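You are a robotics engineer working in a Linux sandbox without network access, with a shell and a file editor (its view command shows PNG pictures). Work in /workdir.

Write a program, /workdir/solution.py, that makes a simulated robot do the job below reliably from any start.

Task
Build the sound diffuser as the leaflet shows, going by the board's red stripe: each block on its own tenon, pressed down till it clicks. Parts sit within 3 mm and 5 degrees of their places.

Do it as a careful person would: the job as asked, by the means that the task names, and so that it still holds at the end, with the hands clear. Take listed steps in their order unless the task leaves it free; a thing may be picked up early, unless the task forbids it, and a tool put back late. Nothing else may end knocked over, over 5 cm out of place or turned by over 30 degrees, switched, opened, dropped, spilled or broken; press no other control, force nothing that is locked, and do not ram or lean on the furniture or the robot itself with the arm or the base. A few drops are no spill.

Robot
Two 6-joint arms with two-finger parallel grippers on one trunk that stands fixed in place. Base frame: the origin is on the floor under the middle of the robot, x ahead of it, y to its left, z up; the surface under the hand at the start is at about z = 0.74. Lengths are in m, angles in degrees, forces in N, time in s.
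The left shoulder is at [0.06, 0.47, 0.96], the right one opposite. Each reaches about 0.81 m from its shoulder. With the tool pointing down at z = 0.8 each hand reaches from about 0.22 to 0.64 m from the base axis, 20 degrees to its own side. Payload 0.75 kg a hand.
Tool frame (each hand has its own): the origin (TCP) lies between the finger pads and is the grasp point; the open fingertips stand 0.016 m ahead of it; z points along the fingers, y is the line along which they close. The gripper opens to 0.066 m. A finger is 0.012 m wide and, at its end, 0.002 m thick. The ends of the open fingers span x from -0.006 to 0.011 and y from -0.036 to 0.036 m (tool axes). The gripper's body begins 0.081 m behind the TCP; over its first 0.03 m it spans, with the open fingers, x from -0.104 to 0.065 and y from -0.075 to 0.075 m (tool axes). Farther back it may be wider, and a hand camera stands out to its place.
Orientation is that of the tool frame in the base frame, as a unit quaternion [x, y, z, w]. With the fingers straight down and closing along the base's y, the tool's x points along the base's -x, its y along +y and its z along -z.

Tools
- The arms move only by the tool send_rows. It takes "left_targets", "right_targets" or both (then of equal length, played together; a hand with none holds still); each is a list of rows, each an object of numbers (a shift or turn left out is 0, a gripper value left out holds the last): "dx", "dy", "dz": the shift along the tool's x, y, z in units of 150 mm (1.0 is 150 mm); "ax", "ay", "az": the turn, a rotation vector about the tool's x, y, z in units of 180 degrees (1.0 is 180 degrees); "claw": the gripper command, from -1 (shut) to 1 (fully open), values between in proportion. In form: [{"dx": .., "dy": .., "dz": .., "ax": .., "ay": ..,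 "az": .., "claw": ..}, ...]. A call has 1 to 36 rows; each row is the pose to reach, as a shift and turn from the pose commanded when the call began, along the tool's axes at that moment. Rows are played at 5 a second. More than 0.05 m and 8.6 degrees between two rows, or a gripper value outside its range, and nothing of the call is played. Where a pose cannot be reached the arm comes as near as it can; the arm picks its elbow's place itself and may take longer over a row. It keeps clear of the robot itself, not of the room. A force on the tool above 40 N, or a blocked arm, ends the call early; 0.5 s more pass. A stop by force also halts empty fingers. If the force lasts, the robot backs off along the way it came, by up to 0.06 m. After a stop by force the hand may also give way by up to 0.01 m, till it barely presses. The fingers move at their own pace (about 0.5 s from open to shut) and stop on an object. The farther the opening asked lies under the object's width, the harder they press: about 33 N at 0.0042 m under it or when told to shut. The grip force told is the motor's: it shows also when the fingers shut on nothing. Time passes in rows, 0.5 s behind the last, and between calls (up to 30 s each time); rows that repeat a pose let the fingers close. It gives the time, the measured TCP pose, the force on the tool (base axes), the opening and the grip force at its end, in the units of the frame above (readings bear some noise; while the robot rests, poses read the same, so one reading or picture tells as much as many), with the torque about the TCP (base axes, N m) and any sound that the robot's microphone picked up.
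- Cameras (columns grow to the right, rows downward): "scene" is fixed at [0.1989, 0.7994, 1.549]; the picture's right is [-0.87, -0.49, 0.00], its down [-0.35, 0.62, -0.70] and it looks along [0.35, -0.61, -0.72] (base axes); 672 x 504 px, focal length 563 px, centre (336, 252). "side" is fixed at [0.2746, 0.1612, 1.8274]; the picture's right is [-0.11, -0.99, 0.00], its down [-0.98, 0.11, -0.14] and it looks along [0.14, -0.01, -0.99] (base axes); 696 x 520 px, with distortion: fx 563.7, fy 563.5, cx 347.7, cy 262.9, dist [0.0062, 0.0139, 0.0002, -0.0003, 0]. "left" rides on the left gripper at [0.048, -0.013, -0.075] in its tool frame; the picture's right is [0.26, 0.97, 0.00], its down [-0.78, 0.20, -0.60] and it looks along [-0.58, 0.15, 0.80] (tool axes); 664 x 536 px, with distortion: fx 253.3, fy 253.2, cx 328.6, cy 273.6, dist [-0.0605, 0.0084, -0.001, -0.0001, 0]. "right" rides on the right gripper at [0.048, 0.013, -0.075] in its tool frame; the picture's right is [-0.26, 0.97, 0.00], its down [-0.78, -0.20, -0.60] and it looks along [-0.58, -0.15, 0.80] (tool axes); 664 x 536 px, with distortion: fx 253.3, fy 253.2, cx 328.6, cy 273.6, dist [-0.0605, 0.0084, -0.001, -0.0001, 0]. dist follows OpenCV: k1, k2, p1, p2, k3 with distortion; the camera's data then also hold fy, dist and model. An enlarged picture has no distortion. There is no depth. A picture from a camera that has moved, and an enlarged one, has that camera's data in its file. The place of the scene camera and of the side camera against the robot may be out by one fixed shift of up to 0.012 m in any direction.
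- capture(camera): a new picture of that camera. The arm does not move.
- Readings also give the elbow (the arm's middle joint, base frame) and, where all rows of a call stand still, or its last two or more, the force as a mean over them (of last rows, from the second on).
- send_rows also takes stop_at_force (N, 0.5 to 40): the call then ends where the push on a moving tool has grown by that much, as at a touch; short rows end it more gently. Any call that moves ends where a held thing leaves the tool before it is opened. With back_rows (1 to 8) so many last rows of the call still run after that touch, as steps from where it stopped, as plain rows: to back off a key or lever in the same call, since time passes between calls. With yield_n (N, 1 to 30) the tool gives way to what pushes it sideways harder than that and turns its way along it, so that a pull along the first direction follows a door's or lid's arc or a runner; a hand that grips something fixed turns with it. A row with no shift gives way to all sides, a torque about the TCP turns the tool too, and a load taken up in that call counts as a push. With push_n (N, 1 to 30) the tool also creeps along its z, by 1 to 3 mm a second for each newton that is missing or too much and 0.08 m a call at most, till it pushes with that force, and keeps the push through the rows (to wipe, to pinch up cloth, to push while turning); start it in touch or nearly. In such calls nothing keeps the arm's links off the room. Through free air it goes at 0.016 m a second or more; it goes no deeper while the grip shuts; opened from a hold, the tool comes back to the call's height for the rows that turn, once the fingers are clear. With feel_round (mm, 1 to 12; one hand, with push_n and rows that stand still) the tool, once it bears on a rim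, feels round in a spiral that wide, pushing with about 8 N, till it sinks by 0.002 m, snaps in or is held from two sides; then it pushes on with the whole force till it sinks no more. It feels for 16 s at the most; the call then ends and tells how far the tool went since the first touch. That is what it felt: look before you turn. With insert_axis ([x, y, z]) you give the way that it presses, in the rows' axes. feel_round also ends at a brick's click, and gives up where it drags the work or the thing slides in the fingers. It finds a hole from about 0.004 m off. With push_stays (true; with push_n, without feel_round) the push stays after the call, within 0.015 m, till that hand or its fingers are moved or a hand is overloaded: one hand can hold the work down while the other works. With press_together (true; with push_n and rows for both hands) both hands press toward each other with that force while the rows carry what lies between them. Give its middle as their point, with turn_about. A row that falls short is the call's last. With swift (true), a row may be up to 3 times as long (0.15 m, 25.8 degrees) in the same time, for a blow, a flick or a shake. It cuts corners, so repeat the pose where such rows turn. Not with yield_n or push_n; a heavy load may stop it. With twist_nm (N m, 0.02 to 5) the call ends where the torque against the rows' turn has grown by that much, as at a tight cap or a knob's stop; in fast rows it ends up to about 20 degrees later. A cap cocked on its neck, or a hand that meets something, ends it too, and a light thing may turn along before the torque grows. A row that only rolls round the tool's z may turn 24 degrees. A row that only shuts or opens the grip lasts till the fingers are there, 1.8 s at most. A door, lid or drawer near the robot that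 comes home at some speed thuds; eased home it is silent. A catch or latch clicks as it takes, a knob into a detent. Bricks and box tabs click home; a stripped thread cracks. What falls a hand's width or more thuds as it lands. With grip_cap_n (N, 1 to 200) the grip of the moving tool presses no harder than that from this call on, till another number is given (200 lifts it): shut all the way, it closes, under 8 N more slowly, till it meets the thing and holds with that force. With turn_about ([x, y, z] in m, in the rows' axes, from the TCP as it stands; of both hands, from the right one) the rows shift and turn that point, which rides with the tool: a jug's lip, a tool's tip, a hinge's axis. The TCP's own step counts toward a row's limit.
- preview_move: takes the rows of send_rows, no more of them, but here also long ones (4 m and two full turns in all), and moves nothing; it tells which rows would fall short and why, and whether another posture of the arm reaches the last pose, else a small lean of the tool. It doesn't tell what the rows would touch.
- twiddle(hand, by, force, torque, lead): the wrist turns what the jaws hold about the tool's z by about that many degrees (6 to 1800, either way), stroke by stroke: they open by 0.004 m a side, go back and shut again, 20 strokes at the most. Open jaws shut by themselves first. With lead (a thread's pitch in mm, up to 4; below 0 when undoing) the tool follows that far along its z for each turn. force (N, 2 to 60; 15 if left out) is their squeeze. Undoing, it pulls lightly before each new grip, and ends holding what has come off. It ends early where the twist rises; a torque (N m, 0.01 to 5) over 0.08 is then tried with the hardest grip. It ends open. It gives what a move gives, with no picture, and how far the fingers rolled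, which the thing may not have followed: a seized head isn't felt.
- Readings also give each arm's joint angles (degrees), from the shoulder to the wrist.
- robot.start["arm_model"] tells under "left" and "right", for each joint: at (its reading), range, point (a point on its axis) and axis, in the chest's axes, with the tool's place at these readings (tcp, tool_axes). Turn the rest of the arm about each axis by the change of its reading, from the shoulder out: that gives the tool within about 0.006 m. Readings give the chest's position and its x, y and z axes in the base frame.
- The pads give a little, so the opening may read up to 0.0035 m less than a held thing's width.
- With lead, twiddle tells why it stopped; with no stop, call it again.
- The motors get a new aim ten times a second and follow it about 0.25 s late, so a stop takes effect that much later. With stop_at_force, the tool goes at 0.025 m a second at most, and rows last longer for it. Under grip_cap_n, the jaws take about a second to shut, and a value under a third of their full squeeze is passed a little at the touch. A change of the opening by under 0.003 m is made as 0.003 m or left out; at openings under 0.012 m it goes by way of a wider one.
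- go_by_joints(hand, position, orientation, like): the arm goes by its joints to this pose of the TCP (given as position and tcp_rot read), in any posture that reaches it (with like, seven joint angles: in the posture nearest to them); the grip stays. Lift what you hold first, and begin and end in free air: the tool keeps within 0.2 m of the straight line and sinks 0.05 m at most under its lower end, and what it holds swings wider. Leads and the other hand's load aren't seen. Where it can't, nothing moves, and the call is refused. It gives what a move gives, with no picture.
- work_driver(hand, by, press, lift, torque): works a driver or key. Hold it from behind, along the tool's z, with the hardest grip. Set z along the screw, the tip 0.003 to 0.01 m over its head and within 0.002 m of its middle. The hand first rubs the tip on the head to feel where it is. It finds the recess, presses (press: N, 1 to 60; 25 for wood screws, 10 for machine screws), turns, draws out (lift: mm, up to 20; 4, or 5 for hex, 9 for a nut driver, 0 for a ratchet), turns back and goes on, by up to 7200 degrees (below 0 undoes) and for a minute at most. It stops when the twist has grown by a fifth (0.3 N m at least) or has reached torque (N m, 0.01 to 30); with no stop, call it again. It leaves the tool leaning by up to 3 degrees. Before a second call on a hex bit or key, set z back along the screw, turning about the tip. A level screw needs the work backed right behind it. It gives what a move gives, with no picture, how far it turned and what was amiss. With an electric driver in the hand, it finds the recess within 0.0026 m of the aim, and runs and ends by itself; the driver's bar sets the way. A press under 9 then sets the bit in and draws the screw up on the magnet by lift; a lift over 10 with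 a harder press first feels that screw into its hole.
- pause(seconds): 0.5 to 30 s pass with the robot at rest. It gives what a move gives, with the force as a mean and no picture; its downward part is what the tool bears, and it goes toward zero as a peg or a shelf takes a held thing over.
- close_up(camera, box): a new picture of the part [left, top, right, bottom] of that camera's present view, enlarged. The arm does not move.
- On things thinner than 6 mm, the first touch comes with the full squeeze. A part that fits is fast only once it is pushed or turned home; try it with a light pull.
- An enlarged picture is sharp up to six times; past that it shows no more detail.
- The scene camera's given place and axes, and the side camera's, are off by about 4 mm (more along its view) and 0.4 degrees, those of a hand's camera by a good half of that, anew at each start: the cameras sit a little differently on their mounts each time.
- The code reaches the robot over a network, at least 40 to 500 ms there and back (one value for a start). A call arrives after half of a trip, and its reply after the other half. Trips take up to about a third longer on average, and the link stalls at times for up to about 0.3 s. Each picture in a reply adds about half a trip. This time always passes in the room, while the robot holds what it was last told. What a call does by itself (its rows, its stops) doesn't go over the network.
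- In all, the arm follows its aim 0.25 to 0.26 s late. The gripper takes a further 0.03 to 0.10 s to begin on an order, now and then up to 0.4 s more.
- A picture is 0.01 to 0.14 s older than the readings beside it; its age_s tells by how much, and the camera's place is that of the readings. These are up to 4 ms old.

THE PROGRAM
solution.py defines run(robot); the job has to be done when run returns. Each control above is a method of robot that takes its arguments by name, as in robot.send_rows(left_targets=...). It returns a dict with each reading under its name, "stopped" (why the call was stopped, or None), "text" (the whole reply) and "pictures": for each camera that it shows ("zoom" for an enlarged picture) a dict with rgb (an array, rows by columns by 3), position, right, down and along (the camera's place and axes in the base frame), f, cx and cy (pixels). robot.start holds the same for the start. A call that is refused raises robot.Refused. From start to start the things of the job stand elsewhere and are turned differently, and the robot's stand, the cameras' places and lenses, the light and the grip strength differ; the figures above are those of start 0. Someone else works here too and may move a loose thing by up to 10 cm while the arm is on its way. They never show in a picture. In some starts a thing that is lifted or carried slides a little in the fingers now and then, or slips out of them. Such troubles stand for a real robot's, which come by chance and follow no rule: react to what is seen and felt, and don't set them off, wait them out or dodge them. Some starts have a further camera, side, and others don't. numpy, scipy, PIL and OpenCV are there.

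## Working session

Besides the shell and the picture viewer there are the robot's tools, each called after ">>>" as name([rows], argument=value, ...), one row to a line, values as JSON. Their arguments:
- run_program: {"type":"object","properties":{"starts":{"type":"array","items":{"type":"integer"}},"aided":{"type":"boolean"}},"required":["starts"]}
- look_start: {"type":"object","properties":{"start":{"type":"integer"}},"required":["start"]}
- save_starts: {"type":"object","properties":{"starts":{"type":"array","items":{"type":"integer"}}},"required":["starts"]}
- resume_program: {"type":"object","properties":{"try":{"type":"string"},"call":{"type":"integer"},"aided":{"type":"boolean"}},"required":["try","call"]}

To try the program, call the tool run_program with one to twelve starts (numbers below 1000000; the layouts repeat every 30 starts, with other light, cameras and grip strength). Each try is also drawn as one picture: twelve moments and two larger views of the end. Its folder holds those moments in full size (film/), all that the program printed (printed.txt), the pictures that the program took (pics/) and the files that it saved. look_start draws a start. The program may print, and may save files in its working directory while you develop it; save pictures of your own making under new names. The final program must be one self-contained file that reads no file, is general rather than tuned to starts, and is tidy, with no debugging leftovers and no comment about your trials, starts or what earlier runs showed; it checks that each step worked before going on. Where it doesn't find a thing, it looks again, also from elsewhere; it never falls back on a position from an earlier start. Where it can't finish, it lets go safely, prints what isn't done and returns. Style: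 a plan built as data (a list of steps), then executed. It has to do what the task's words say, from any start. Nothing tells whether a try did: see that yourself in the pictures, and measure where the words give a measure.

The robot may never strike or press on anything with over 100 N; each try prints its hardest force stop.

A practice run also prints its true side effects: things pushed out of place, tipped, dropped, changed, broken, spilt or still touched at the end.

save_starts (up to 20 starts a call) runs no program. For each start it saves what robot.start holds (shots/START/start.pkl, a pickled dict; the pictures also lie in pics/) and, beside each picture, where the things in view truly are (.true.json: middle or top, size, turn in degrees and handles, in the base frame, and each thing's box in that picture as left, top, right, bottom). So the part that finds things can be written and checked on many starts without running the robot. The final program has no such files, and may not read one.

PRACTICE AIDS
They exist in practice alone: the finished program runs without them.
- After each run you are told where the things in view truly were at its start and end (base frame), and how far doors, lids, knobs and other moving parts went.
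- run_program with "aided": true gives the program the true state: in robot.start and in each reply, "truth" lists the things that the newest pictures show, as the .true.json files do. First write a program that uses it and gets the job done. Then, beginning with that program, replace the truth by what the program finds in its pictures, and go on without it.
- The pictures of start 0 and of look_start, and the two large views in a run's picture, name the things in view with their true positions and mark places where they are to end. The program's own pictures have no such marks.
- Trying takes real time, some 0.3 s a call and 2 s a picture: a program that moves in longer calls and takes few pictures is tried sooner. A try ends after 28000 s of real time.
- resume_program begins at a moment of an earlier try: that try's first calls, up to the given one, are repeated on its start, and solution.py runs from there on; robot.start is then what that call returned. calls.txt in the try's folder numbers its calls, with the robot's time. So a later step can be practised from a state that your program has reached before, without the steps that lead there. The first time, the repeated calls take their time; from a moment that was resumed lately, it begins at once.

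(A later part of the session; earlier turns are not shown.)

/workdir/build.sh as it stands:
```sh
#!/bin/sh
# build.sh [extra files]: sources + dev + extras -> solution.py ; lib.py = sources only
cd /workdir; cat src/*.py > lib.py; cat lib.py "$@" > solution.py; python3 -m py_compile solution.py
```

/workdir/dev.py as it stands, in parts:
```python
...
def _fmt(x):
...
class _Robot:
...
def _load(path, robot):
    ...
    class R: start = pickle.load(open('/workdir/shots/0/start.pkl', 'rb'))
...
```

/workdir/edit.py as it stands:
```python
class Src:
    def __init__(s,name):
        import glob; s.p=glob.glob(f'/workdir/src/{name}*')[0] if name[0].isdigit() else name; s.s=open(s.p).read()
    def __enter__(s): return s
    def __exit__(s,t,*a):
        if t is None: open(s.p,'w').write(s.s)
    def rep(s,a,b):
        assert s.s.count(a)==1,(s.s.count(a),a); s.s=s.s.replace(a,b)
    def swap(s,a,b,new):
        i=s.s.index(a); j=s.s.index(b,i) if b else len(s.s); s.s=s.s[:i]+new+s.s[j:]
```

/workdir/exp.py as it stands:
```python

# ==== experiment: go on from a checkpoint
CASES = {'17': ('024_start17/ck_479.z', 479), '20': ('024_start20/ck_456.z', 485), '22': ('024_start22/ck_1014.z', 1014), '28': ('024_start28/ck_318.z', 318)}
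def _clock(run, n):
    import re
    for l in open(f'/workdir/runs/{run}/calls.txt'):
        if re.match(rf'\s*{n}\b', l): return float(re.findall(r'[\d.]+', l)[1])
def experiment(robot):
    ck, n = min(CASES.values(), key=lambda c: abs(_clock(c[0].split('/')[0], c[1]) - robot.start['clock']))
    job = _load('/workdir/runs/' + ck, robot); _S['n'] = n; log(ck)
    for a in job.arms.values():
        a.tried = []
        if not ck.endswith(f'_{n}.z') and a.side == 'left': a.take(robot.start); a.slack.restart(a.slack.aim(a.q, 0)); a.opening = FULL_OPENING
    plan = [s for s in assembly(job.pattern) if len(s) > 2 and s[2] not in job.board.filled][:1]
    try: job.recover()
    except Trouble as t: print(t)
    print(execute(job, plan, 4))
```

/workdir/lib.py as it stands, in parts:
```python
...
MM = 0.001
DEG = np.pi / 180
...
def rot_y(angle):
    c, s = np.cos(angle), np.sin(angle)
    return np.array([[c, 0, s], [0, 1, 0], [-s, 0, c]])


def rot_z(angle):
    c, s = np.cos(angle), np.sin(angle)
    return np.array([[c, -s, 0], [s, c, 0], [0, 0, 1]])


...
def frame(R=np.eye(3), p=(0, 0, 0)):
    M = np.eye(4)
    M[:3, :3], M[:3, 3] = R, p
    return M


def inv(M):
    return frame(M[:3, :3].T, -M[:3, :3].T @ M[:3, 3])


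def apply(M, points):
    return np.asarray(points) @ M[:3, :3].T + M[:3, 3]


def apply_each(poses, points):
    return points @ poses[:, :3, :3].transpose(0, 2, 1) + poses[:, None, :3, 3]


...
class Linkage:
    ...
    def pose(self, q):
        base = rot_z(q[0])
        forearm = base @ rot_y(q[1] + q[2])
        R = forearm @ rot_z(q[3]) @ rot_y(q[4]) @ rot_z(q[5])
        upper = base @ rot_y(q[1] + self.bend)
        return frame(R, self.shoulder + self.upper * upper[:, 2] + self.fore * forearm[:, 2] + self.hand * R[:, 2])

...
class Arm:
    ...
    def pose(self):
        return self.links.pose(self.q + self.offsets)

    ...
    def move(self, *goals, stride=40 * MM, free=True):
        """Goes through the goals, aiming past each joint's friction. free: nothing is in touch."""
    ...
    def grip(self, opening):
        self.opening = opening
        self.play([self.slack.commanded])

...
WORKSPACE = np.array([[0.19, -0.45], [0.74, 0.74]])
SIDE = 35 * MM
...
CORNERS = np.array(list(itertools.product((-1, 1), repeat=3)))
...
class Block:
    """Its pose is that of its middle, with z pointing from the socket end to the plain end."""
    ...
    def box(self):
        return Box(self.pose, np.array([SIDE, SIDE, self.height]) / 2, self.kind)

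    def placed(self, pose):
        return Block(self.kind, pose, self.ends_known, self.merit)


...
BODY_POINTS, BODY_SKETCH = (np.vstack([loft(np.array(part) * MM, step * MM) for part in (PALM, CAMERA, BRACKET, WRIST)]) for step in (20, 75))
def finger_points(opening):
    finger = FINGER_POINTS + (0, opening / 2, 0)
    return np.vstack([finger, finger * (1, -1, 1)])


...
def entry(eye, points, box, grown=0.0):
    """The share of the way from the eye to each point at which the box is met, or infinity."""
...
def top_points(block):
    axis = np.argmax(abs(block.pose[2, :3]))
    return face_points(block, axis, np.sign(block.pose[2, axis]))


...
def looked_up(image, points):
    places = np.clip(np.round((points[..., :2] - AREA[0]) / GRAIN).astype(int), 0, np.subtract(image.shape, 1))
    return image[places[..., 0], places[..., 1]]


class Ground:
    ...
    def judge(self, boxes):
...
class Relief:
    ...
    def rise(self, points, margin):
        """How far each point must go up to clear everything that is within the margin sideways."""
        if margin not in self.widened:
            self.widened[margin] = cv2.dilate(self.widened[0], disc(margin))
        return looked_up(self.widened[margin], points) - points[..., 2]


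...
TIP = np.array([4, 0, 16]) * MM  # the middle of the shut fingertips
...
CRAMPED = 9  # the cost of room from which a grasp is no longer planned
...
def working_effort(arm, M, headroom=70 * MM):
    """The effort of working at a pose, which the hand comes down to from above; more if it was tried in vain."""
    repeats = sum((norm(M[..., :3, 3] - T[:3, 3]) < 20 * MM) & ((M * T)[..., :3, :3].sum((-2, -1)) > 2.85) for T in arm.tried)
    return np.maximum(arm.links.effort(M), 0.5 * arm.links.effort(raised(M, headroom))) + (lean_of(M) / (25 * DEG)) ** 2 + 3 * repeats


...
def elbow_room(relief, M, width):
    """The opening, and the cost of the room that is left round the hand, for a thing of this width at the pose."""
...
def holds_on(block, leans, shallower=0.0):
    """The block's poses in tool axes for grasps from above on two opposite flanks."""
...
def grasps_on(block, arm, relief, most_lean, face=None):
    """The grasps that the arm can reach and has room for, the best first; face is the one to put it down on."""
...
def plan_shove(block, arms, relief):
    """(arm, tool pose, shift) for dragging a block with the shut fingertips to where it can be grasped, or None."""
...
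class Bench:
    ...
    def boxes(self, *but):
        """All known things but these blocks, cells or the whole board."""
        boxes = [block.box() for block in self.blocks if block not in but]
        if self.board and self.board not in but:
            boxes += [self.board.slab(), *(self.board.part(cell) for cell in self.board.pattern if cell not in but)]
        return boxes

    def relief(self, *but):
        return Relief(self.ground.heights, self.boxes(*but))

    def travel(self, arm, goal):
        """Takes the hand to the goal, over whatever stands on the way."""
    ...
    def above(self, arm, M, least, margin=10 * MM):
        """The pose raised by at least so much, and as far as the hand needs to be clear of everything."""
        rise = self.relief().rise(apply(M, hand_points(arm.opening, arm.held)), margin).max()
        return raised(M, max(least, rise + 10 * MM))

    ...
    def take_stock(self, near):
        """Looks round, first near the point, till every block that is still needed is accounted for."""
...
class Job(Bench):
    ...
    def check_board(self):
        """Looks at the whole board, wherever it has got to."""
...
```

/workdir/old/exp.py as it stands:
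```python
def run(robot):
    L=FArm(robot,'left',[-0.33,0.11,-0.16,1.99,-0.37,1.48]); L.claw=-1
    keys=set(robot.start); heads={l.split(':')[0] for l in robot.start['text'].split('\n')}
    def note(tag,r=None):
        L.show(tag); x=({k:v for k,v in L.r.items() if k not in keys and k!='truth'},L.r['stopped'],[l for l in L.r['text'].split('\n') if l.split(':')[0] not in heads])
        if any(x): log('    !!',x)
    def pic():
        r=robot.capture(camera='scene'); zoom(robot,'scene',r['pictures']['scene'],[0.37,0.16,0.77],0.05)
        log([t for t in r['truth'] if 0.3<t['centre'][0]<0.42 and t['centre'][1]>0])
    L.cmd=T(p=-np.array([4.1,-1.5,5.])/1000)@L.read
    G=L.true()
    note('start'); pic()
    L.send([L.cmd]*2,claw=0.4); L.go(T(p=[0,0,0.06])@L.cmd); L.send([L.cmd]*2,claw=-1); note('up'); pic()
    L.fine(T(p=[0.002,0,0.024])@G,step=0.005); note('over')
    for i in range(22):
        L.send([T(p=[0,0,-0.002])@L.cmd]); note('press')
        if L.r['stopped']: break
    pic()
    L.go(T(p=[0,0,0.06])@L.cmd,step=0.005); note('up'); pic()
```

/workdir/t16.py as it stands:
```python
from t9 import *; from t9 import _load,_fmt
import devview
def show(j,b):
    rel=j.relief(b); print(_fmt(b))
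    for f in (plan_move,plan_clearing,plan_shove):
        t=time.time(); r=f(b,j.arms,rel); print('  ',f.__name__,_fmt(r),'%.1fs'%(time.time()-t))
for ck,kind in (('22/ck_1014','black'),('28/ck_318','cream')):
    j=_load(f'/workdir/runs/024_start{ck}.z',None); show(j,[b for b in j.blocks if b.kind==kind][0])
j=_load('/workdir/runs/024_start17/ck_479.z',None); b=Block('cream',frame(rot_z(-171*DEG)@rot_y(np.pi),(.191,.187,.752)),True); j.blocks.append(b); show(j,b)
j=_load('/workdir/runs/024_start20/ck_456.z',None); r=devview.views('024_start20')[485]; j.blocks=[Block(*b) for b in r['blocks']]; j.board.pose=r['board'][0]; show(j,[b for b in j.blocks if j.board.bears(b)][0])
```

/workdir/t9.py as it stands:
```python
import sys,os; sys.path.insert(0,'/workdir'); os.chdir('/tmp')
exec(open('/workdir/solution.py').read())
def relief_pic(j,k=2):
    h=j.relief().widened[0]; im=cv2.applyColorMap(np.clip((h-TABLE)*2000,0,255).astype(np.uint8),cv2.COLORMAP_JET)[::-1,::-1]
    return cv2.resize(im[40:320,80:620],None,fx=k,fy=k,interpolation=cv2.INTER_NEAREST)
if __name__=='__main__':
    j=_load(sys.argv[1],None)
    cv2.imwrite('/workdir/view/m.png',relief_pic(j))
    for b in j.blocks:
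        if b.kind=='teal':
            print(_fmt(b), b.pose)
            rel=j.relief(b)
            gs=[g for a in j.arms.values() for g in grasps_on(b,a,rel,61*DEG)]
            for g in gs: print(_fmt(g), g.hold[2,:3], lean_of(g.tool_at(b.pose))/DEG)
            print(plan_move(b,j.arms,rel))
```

View /workdir/view/m.png

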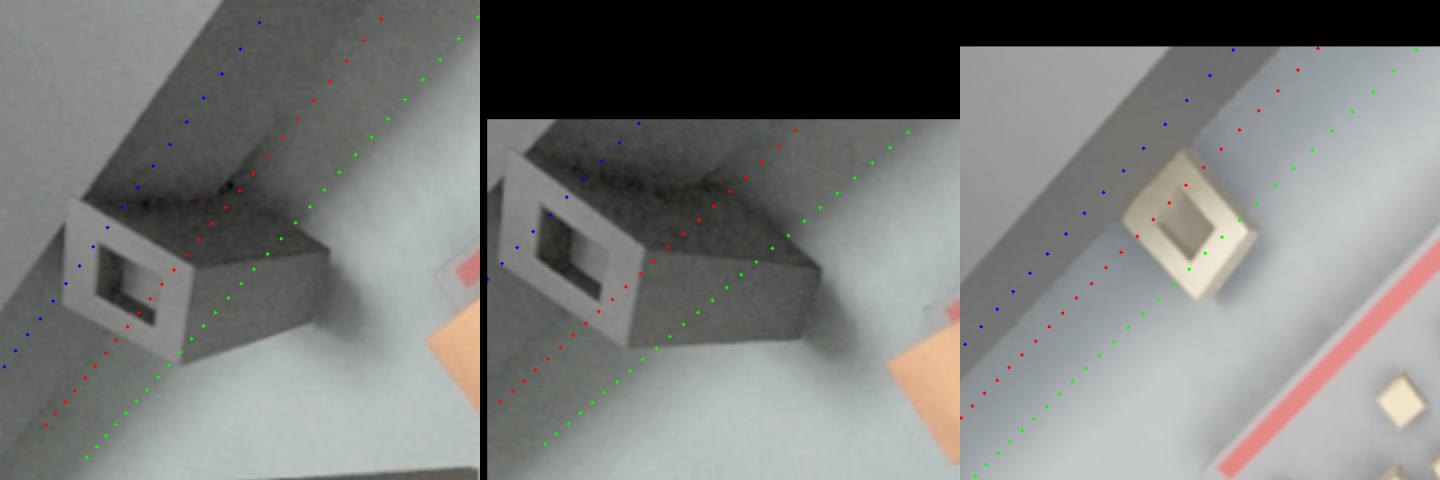

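```bash
cd /workdir && grep -n 'WORKSPACE' src/*.py | cut -c1-170 && cat > e_tmp.py <<'EOF'
from edit import Src
with Src('30') as f:
    f.rep("WORKSPACE = np.array([[0.19, -0.45], [0.74, 0.74]])","WORKSPACE = np.array([[0.18, -0.45], [0.74, 0.74]])  # it begins at the robot's stand")
with Src('55') as f:
    f.rep("(xy > WORKSPACE[0] - SIDE / 2)","(xy > WORKSPACE[0] - 10 * MM)")
with Src('65') as f:
    f.swap('def plan_shove','def plan_drag','''def plan_shove(block, arms, relief, relief_with_block):
    """(arm, tool pose, shift) for pushing a block with the shut fingertips to where it can be grasped, or None."""
    hand, core = np.vstack([finger_points(0), BODY_POINTS]), apply(block.pose, CORNERS * (block.box().half - 4 * MM))
    turns = [rot_z(yaw) @ rot_y(np.pi - lean) for yaw in np.arange(0, 360, 30) * DEG for lean in np.array([0, 20, 40]) * DEG]
    target, options = top_points(block).mean(0) - (0, 0, 10 * MM), [(np.inf, None)]
    for yaw, length in itertools.product(np.arange(0, 360, 30) * DEG, np.array([25, 50, 90]) * MM):
        way = np.linspace(0, 1, 8)[:, None, None] * rot_z(yaw)[:, 0]
        behind = 0.1 * (1 - entry(target - 0.1 * way[-1, 0], target, block.box())) + 14 * MM
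        starts = np.array([frame(R, target - behind * way[-1, 0] - R @ TIP) for R in turns])
        points, shift = apply_each(starts, hand), frame(p=way[-1, 0] * (length + 8 * MM))
        clear = relief_with_block.rise(points, 2.5 * MM).max(1) < 0
        clear &= relief.rise(points + way[:, None] * (length + 8 * MM), 2.5 * MM).max((0, 2)) < 0
        if clear.any():
            rubbing = np.clip(relief.rise(core + way * length, 0) / (10 * MM), 0, 3).sum(1)
            there = block.placed(frame(p=way[-1, 0] * length) @ block.pose)
            cost = min([15, *(grasp.cost for arm in arms.values() for grasp in grasps_on(there, arm, relief, 21 * DEG))])
            cost += 0.5 * np.maximum(rubbing - rubbing[0], 0).sum() + 20 * length
            for arm, start in itertools.product(arms.values(), starts[clear]):
                options.append((cost + working_effort(arm, start) + working_effort(arm, shift @ start), (arm, start, shift)))
    return min(options, key=lambda option: option[0])[1]


''')
    f.rep("    crowding = (relief.rise(swept[:, -1], 12.5 * MM) > 0).sum(1)\n","    touching = ((relief.rise(swept[:, -1], 12.5 * MM) > 0) | (swept[:, -1, :, 0] < WORKSPACE[0, 0] + 22 * MM)).sum(1)\n")
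    f.rep("+ 4 * crowding +","+ 4 * touching +")
    f.rep("def holds_on(block, leans, shallower=0.0):","def holds_on(block, leans, aside=0.0, shallower=0.0):")
    f.rep("anchor = -R[:, 2] * (top","anchor = R[:, 0] * aside - R[:, 2] * (top")
    f.rep('''        manners = [(skew * DEG, 0, 0.5 * bool(skew) + (skew / 20) ** 2 + 8 * (abs(skew) > 20)) for skew in range(-30, 31, 10)]
    else:
        manners = [(0, 0, 0), (0, 5 * MM, 1.5)]
    grasps = []
    for skew, shallower, cost in manners:
        holds = holds_on(block, leans[abs(leans) < most_lean], shallower)''','''        manners = [(skew * DEG, 0, 0, 0.5 * bool(skew) + (skew / 20) ** 2 + 8 * (abs(skew) > 20)) for skew in range(-30, 31, 10)]
    else:
        manners = [(0, 0, 0, 0), (0, 0, 5 * MM, 1.5)]
    grasps = []
    for skew, aside, shallower, cost in manners + [(0, -7 * MM, 0, 5), (0, 7 * MM, 0, 5)]:
        holds = holds_on(block, leans[abs(leans) < most_lean], aside, shallower)''')
with Src('80') as f:
    f.rep("or else drags it there by its top","or else pushes it there")
    f.swap('''            shove = plan_shove''','''        return False

    def clear_board''','''            shove = plan_shove(block, self.arms, self.relief(block), self.relief())
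            if shove:
                arm, start, shift = shove
                arm.tried.append(start)
                self.travel(arm, self.above(arm, start, 25 * MM))
                arm.grip(0)
                self.blocks.remove(block)
                arm.move(start, shift @ start, stride=7 * MM, free=False)
                arm.move(self.above(arm, arm.pose, 50 * MM), stride=15 * MM, free=False)
                self.check_board()
                self.take_stock(apply(shift, block.at))
                return True
''')
EOF
python3 e_tmp.py && rm e_tmp.py && ./build.sh dev.py exp.py && python3 - <<'EOF'
s=open('/workdir/t16.py').read()
s=s.replace("r=f(b,j.arms,rel)","r=f(b,j.arms,rel,*[j.relief()][:f is plan_shove])").replace("    rel=j.relief(b);","    j.ground.judge(j.boxes()); rel=j.relief(b);")
open('/workdir/t16.py','w').write(s)
EOF
python3 t16.py
```

```text
src/30_things.py:9:WORKSPACE = np.array([[0.19, -0.45], [0.74, 0.74]])
src/40_view.py:105:        inside = np.all((ground > WORKSPACE[0]) & (ground < WORKSPACE[1]), axis=1)
src/50_board.py:6:def level_grid(z, step, area=WORKSPACE):
src/50_board.py:36:            xy = WORKSPACE[0] + step * np.array(np.unravel_index(score.argmax(), score.shape))
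src/55_blocks.py:58:                if np.all((xy > WORKSPACE[0] - SIDE / 2) & (xy < WORKSPACE[1])):
src/60_ground.py:31:        self.inside = np.all((self.grid[..., :2] > WORKSPACE[0]) & (self.grid[..., :2] < WORKSPACE[1]), axis=2)
src/70_bench.py:148:        point, views = np.array([*np.clip(point[:2], *WORKSPACE), TABLE + 60 * MM]), []
src/70_bench.py:165:        near = np.array([*np.clip(near[:2], *WORKSPACE), TABLE + 30 * MM])
<black [0.195, 0.062, 0.788] tilt180 m0.87 e1>
   plan_move (<G left skew-20 cost11.0>, [[300.0, 490.0, 757.5] y0.0 t90.0]) 1.0s
   plan_clearing (<G left skew-20 cost4.5>, [[260.0, 10.0, 788.0] y-60.0 t180.0]) 0.6s
   plan_shove (left, [[197.3, 91.6, 842.0] y120.0 t180.0], [[-0.0, -33.0, 0.0] y0.0 t0.0]) 2.8s
<cream [0.404, 0.283, 0.756] tilt180 m0.74 e1>
   plan_move None 1.6s
   plan_clearing (<G left skew0 cost0.4>, [[520.0, 150.0, 752.0] y-105.0 t180.0]) 0.3s
   plan_shove (left, [[439.1, 281.4, 774.0] y150.0 t180.0], [[-58.0, 0.0, 0.0] y0.0 t0.0]) 2.6s
<cream [0.191, 0.187, 0.752] tilt180 m1.00 e1>
   plan_move None 0.2s
   plan_clearing None 0.1s
   plan_shove (left, [[192.7, 155.3, 770.4] y-0.0 t160.0], [[0.0, 33.0, 0.0] y0.0 t0.0]) 0.9s
<teal [0.395, 0.195, 0.783] tilt105 m0.79 e1>
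   plan_move None 0.2s
   plan_clearing None 0.1s
   plan_shove (left, [[434.8, 176.0, 806.7] y60.0 t160.0], [[-50.2, 29.0, 0.0] y0.0 t0.0]) 1.1s
```

```bash
cd /workdir && python3 - <<'EOF'
from t9 import *; from t9 import _load,_fmt
j=_load('/workdir/runs/024_start17/ck_479.z',None); b=Block('cream',frame(rot_z(-171*DEG)@rot_y(np.pi),(.191,.187,.752)),True); j.ground.judge(j.boxes()); rel=j.relief(); a=j.arms['left']
print([round(float(looked_up(rel.widened[0],np.array([x,.187,0]))),3) for x in np.arange(.17,.25,.005)])
for aside in (-7*MM,7*MM):
  for h in holds_on(b,np.array([-30,-20,-10,10,20,30])*DEG,aside):
    M=b.pose@inv(h)
    if abs(M[1,1])>.9 and M[0,3]>.192: print(_fmt(M),'%.1f'%working_effort(a,M),elbow_room(rel,M,SIDE),'%.1f'%(rel.rise(apply(M,BODY_POINTS),7.5*MM).max()/MM),'%.1f'%(rel.rise(apply(M,finger_points(.043)),0).max()/MM))
EOF
```

```text
[0.84, 0.84, 0.84, 0.84, 0.84, 0.84, 0.74, 0.74, 0.74, 0.74, 0.74, 0.74, 0.74, 0.74, 0.74, 0.762]
[[204.4, 189.1, 764.4] y-171.0 t150.0] 1.6 (None, inf) 3.4 90.2
[[203.4, 189.0, 765.5] y-171.0 t160.0] 0.8 (None, inf) -1.5 90.1
[[202.2, 188.8, 766.4] y-171.0 t170.0] 0.3 (None, inf) -0.5 88.7
[[199.5, 188.3, 767.4] y-171.0 t170.0] 0.5 (None, inf) 15.5 90.0
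[[198.0, 188.1, 767.5] y-171.0 t160.0] 1.0 (None, inf) 29.9 90.7
[[196.5, 187.9, 767.4] y-171.0 t150.0] 2.0 (None, inf) 45.9 91.2
[[192.4, 187.2, 765.5] y9.0 t160.0] 0.9 (None, inf) 34.0 90.1
[[193.6, 187.4, 766.4] y9.0 t170.0] 0.4 (None, inf) 11.9 89.7
[[196.4, 187.9, 767.4] y9.0 t170.0] 0.5 (None, inf) -2.7 89.1
[[197.8, 188.1, 767.5] y9.0 t160.0] 1.1 (None, inf) -5.4 88.9
[[199.3, 188.3, 767.4] y9.0 t150.0] 2.0 (None, inf) -8.0 91.2
```

```bash
cd /workdir && python3 - <<'EOF'
from t9 import *; from t9 import _load,_fmt
j=_load('/workdir/runs/024_start17/ck_479.z',None); b=Block('cream',frame(rot_z(-171*DEG)@rot_y(np.pi),(.191,.187,.752)),True); j.ground.judge(j.boxes()+[b.box()]); rel=j.relief(); a=j.arms['left']
print([round(float(looked_up(rel.widened[0],np.array([x,.187,0]))),3) for x in np.arange(.175,.2,.0025)])
for aside in (-7*MM,7*MM):
  for h in holds_on(b,np.array([-30,-20,-10,10,20,30])*DEG,aside):
    M=b.pose@inv(h); P=apply(M,finger_points(.043)); r=rel.rise(P,0)
    if abs(M[1,1])>.9 and M[0,3]>.192 and rel.rise(apply(M,BODY_POINTS),7.5*MM).max()<0: print(_fmt(M),'%.1f'%working_effort(a,M),elbow_room(rel,M,SIDE),'%.1f'%(r.max()/MM),P[r.argmax()]/MM)
EOF
```

```text
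[0.84, 0.84, 0.84, 0.74, 0.74, 0.74, 0.74, 0.74, 0.74, 0.74, 0.74]
[[203.4, 189.0, 765.5] y-171.0 t160.0] 0.8 (0.045000000000000005, np.float64(13.0)) -9.9 [196.02 209.56 749.94]
[[202.2, 188.8, 766.4] y-171.0 t170.0] 0.3 (None, inf) 29.7 [180.85 226.06 810.34]
[[196.4, 187.9, 767.4] y9.0 t170.0] 0.5 (None, inf) 57.5 [180.65 222.1  782.54]
[[197.8, 188.1, 767.5] y9.0 t160.0] 1.1 (0.043000000000000003, np.float64(16.64996597206973)) -9.3 [204.61 167.39 749.26]
[[199.3, 188.3, 767.4] y9.0 t150.0] 2.0 (0.045000000000000005, np.float64(10.342469933351001)) -8.8 [202.89 167.11 748.82]
```

```bash
cd /workdir && cat > e_tmp.py <<'EOF'
from edit import Src
with Src('65') as f:
    f.rep("def grasps_on(block, arm, relief, most_lean, face=None):","def grasps_on(block, arm, relief, most_lean, face=None, tightest=CRAMPED):")
    f.rep("        if cost < CRAMPED:\n","        if cost < tightest:\n")
    f.rep('''grasps_on(block, arm, relief, 61 * DEG, face)]
    return next(''','''grasps_on(block, arm, relief, 61 * DEG, face, np.inf)]
    return next(''')
EOF
python3 e_tmp.py && rm e_tmp.py && sed -i "s/^    for a in job.arms.values():$/    job.ground.judge(job.boxes())\n&/" exp.py && ./build.sh dev.py exp.py && python3 t16.py | grep -v shove
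```

```text
<black [0.195, 0.062, 0.788] tilt180 m0.87 e1>
   plan_move (<G left skew-20 cost11.0>, [[300.0, 490.0, 757.5] y0.0 t90.0]) 1.1s
   plan_clearing (<G left skew-20 cost4.5>, [[260.0, 10.0, 788.0] y-60.0 t180.0]) 0.6s
<cream [0.404, 0.283, 0.756] tilt180 m0.74 e1>
   plan_move None 1.5s
   plan_clearing (<G left skew0 cost0.4>, [[520.0, 150.0, 752.0] y-105.0 t180.0]) 0.3s
<cream [0.191, 0.187, 0.752] tilt180 m1.00 e1>
   plan_move None 0.2s
   plan_clearing (<G left skew-10 cost14.4>, [[260.0, 50.0, 752.0] y45.0 t180.0]) 0.3s
<teal [0.395, 0.195, 0.783] tilt105 m0.79 e1>
   plan_move None 0.2s
   plan_clearing None 0.2s
```

>>> resume_program(try="024_start20", call=485, aided=true)

```text
start 20: the program ran to its end; ended at 845 s after 117 calls; force stops 0; side effects: none; picture: runs/029_start20/film.png
truly, at the start (base frame, m): diffuser board middle [0.569, 0.235, 0.756], turned -97.0 degrees; low block middle [0.442, 0.574, 0.756], turned -85.0 degrees; low block middle [0.47, 0.027, 0.756], turned -90.0 degrees; low block middle [0.448, 0.499, 0.756], turned -85.0 degrees; low block middle [0.37, -0.041, 0.752], turned -126.0 degrees; low block middle [0.455, 0.428, 0.756], turned -85.0 degrees; short block middle [0.334, -0.156, 0.757], turned -88.0 degrees; short block middle [0.508, 0.578, 0.768], turned -85.0 degrees; short block middle [0.537, 0.025, 0.768], turned -90.0 degrees; short block middle [0.515, 0.508, 0.768], turned -85.0 degrees; medium block middle [0.537, -0.044, 0.78], turned -90.0 degrees; medium block middle [0.522, 0.436, 0.78], turned -85.0 degrees; medium block middle [0.537, -0.117, 0.78], turned -90.0 degrees; medium block middle [0.575, 0.584, 0.78], turned -85.0 degrees; medium block middle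 [0.604, 0.025, 0.78], turned -90.0 degrees; tall block middle [0.582, 0.514, 0.792], turned -85.0 degrees
truly, at the end (base frame, m): diffuser board middle [0.356, 0.237, 0.756], turned -96.0 degrees; low block middle [0.428, 0.155, 0.774], turned -96.0 degrees; low block middle [0.321, 0.204, 0.774], turned 84.0 degrees; low block middle [0.407, 0.306, 0.774], turned -96.0 degrees; low block middle [0.289, 0.245, 0.774], turned 174.0 degrees; low block middle [0.366, 0.273, 0.774], turned -96.0 degrees; short block middle [0.37, 0.31, 0.786], turned 84.0 degrees; short block middle [0.436, 0.229, 0.786], turned -96.0 degrees; short block middle [0.537, 0.026, 0.768], turned -90.0 degrees; short block middle [0.391, 0.159, 0.786], turned -96.0 degrees; medium block middle [0.537, -0.044, 0.78], turned -90.0 degrees; medium block middle [0.522, 0.436, 0.78], turned -85.0 degrees; medium block middle [0.537, -0.117, 0.78], turned -90.0 degrees; medium block middle [0.575, 0.584, 0.78], turned -85.0 degrees; medium block middle [0.604, 0.025, 0.78], turned -90.0 degrees; tall block middle [0.582, 0.514, 0.792], turned -85.0 degrees
fit the teal block in row 3, column 1: the teal block is not where it was
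[]
```

>>> resume_program(try="024_start22", call=1014, aided=true)

```text
start 22: the program ran to its end; ended at 1868 s after 93 calls; force stops 0; side effects: none; picture: runs/030_start22/film.png
truly, at the start (base frame, m): diffuser board middle [0.554, 0.191, 0.756], turned -93.0 degrees; low block middle [0.47, 0.528, 0.756], turned -90.0 degrees; low block middle [0.47, -0.023, 0.756], turned -90.0 degrees; low block middle [0.47, 0.453, 0.756], turned -90.0 degrees; low block middle [0.466, -0.145, 0.756], turned 10.0 degrees; low block middle [0.47, 0.382, 0.756], turned -90.0 degrees; short block middle [0.301, -0.164, 0.757], turned 160.0 degrees; short block middle [0.537, 0.527, 0.768], turned -90.0 degrees; short block middle [0.537, -0.025, 0.768], turned -90.0 degrees; short block middle [0.537, 0.456, 0.768], turned -90.0 degrees; medium block middle [0.537, -0.094, 0.78], turned -90.0 degrees; medium block middle [0.537, 0.383, 0.78], turned -90.0 degrees; medium block middle [0.537, -0.167, 0.78], turned -90.0 degrees; medium block middle [0.604, 0.526, 0.78], turned -90.0 degrees; medium block middle [0.604, -0.025, 0.78], turned -90.0 degrees; tall block middle [0.604, 0.456, 0.792], turned -90.0 degrees
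truly, at the end (base frame, m): diffuser board middle [0.351, 0.21, 0.756], turned -93.0 degrees; low block middle [0.427, 0.132, 0.774], turned -93.0 degrees; low block middle [0.283, 0.214, 0.774], turned -93.0 degrees; low block middle [0.398, 0.282, 0.774], turned -93.0 degrees; low block middle [0.318, 0.175, 0.774], turned 87.0 degrees; low block middle [0.359, 0.247, 0.774], turned -93.0 degrees; short block middle [0.361, 0.284, 0.786], turned 87.0 degrees; short block middle [0.431, 0.206, 0.786], turned -93.0 degrees; short block middle [0.285, 0.251, 0.786], turned -3.0 degrees; short block middle [0.39, 0.134, 0.786], turned -93.0 degrees; medium block middle [0.322, 0.249, 0.798], turned -3.0 degrees; medium block middle [0.435, 0.28, 0.798], turned -93.0 degrees; medium block middle [0.355, 0.173, 0.798], turned -2.0 degrees; medium block middle [0.394, 0.208, 0.798], turned -94.0 degrees; medium block middle [0.279, 0.14, 0.798], turned 86.0 degrees; tall block middle [0.429, 0.169, 0.81], turned -3.0 degrees
fit the black block in row 5, column 1: the black block is not where it was
[]
```

>>> resume_program(try="024_start17", call=479, aided=true)

```text
start 17: the program ran to its end; ended at 999 s after 112 calls; force stops 0; side effects: none; picture: runs/031_start17/film.png
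truly, at the start (base frame, m): diffuser board middle [0.515, 0.222, 0.756], turned -83.0 degrees; low block middle [0.451, 0.57, 0.756], turned -92.0 degrees; low block middle [0.451, 0.017, 0.756], turned -87.0 degrees; low block middle [0.448, 0.495, 0.756], turned -92.0 degrees; low block middle [0.454, -0.055, 0.756], turned -87.0 degrees; low block middle [0.445, 0.424, 0.756], turned -92.0 degrees; short block middle [0.459, -0.108, 0.761], turned 105.0 degrees; short block middle [0.518, 0.566, 0.768], turned -92.0 degrees; short block middle [0.518, 0.018, 0.768], turned -87.0 degrees; short block middle [0.515, 0.495, 0.768], turned -92.0 degrees; medium block middle [0.521, -0.051, 0.78], turned -87.0 degrees; medium block middle [0.512, 0.423, 0.78], turned -92.0 degrees; medium block middle [0.525, -0.124, 0.78], turned -87.0 degrees; medium block middle [0.585, 0.563, 0.78], turned -92.0 degrees; medium block middle [0.584, 0.021, 0.78], turned -87.0 degrees; tall block middle [0.582, 0.492, 0.792], turned -92.0 degrees
truly, at the end (base frame, m): diffuser board middle [0.355, 0.23, 0.756], turned -84.0 degrees; low block middle [0.443, 0.166, 0.774], turned -84.0 degrees; low block middle [0.357, 0.268, 0.774], turned 6.0 degrees; low block middle [0.328, 0.19, 0.774], turned -174.0 degrees; low block middle [0.287, 0.223, 0.774], turned 6.0 degrees; low block middle [0.389, 0.309, 0.774], turned -84.0 degrees; short block middle [0.459, -0.108, 0.761], turned 103.0 degrees; short block middle [0.518, 0.566, 0.768], turned -92.0 degrees; short block middle [0.327, 0.03, 0.764], turned 120.0 degrees; short block middle [0.515, 0.495, 0.768], turned -92.0 degrees; medium block middle [0.521, -0.051, 0.78], turned -87.0 degrees; medium block middle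 [0.512, 0.423, 0.78], turned -92.0 degrees; medium block middle [0.525, -0.124, 0.78], turned -87.0 degrees; medium block middle [0.585, 0.563, 0.78], turned -92.0 degrees; medium block middle [0.584, 0.021, 0.78], turned -87.0 degrees; tall block middle [0.582, 0.492, 0.792], turned -92.0 degrees
fit the cream block in row 5, column 3: no cream block is in sight
fit the cream block in row 5, column 3: the cream block came down on something
[]
```

```bash
cd /workdir && grep -B7 -m1 '!! put_down' runs/031_*/log.txt | cut -c1-150;  grep -B6 -m1 '!! pick' runs/030_*/log.txt | cut -c1-170; grep -n 'find_blocks -> (<cream \[0.54' runs/024_start17/log.txt | head -3 | cut -c1-150; grep -A1 -m1 'find_blocks -> (<cream \[0.54' runs/024_start17/log.txt | tail -1
```

```text
    pick -> True 
   put_down(left, [[540.0, 150.0, 752.0] y-90.0 t180.0]) #523 t903
    move l [[197.9, 185.3, 886.4] y8.3 t149.9] off[0.2, -0.6, 1.7, -0.2, -0.2, 0.2] F[-1.0, 1.0, -10.0] w34.2 #524
    move l [[540.0, 160.3, 791.3] y90.0 t150.0] off[0.8, -0.3, 2.7, 0.1, -0.0, 0.1] F[-18.0, 8.0, 4.0] w34.2 #525
     gauge -> [[0.0, 0.2, 21.2] y179.6 t52.3] before0.00 sup0.62 fits27 
    move l [[539.8, 166.7, 775.0] y89.3 t127.7] off[0.2, 1.2, 0.3, 0.3, -0.1, 0.1] F[6.0, -2.0, 4.0] w34.2 #527
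    move l [[539.8, 166.7, 761.0] y89.3 t127.7] off[4.7, -1.0, 12.5, -0.8, -0.9, 0.3] F[-10.0, 6.0, 14.0] w34.2 #528
    !! put_down the cream block came down on something
    plan_move -> (<G left skew0 cost2.9>, [[380.0, 650.0, 788.0] y120.0 t0.0]) 
   plan_move -> (<G left skew-20 cost11.0>, [[300.0, 490.0, 757.5] y0.0 t90.0]) cpu1.0
  pick(<black [0.195, 0.062, 0.788] tilt180 m0.86 e1>, <G left skew-20 cost11.0>) #1021 t1706
   move l [[237.1, 63.7, 886.9] y2.2 t125.0] off[2.9, 0.7, -2.6, 0.4, -0.4, 0.2] F[-12.0, 14.0, 2.0] w65.8 #1022
     find_blocks -> () 
    note_blocks -> v1024 cream0 teal0 orange0 black1 
   !! pick the black block is not where it was
677:      find_blocks -> (<cream [0.543, 0.024, 0.756] tilt0 m0.58 e0>) 
     note_blocks -> v476 cream1 teal4 orange5 black5 
```

```bash
cd /workdir && cp exp.py old/exp_resume.py && cp old/exp_inject.py exp.py && ./build.sh dev.py exp.py
```

```text
(no output)
```

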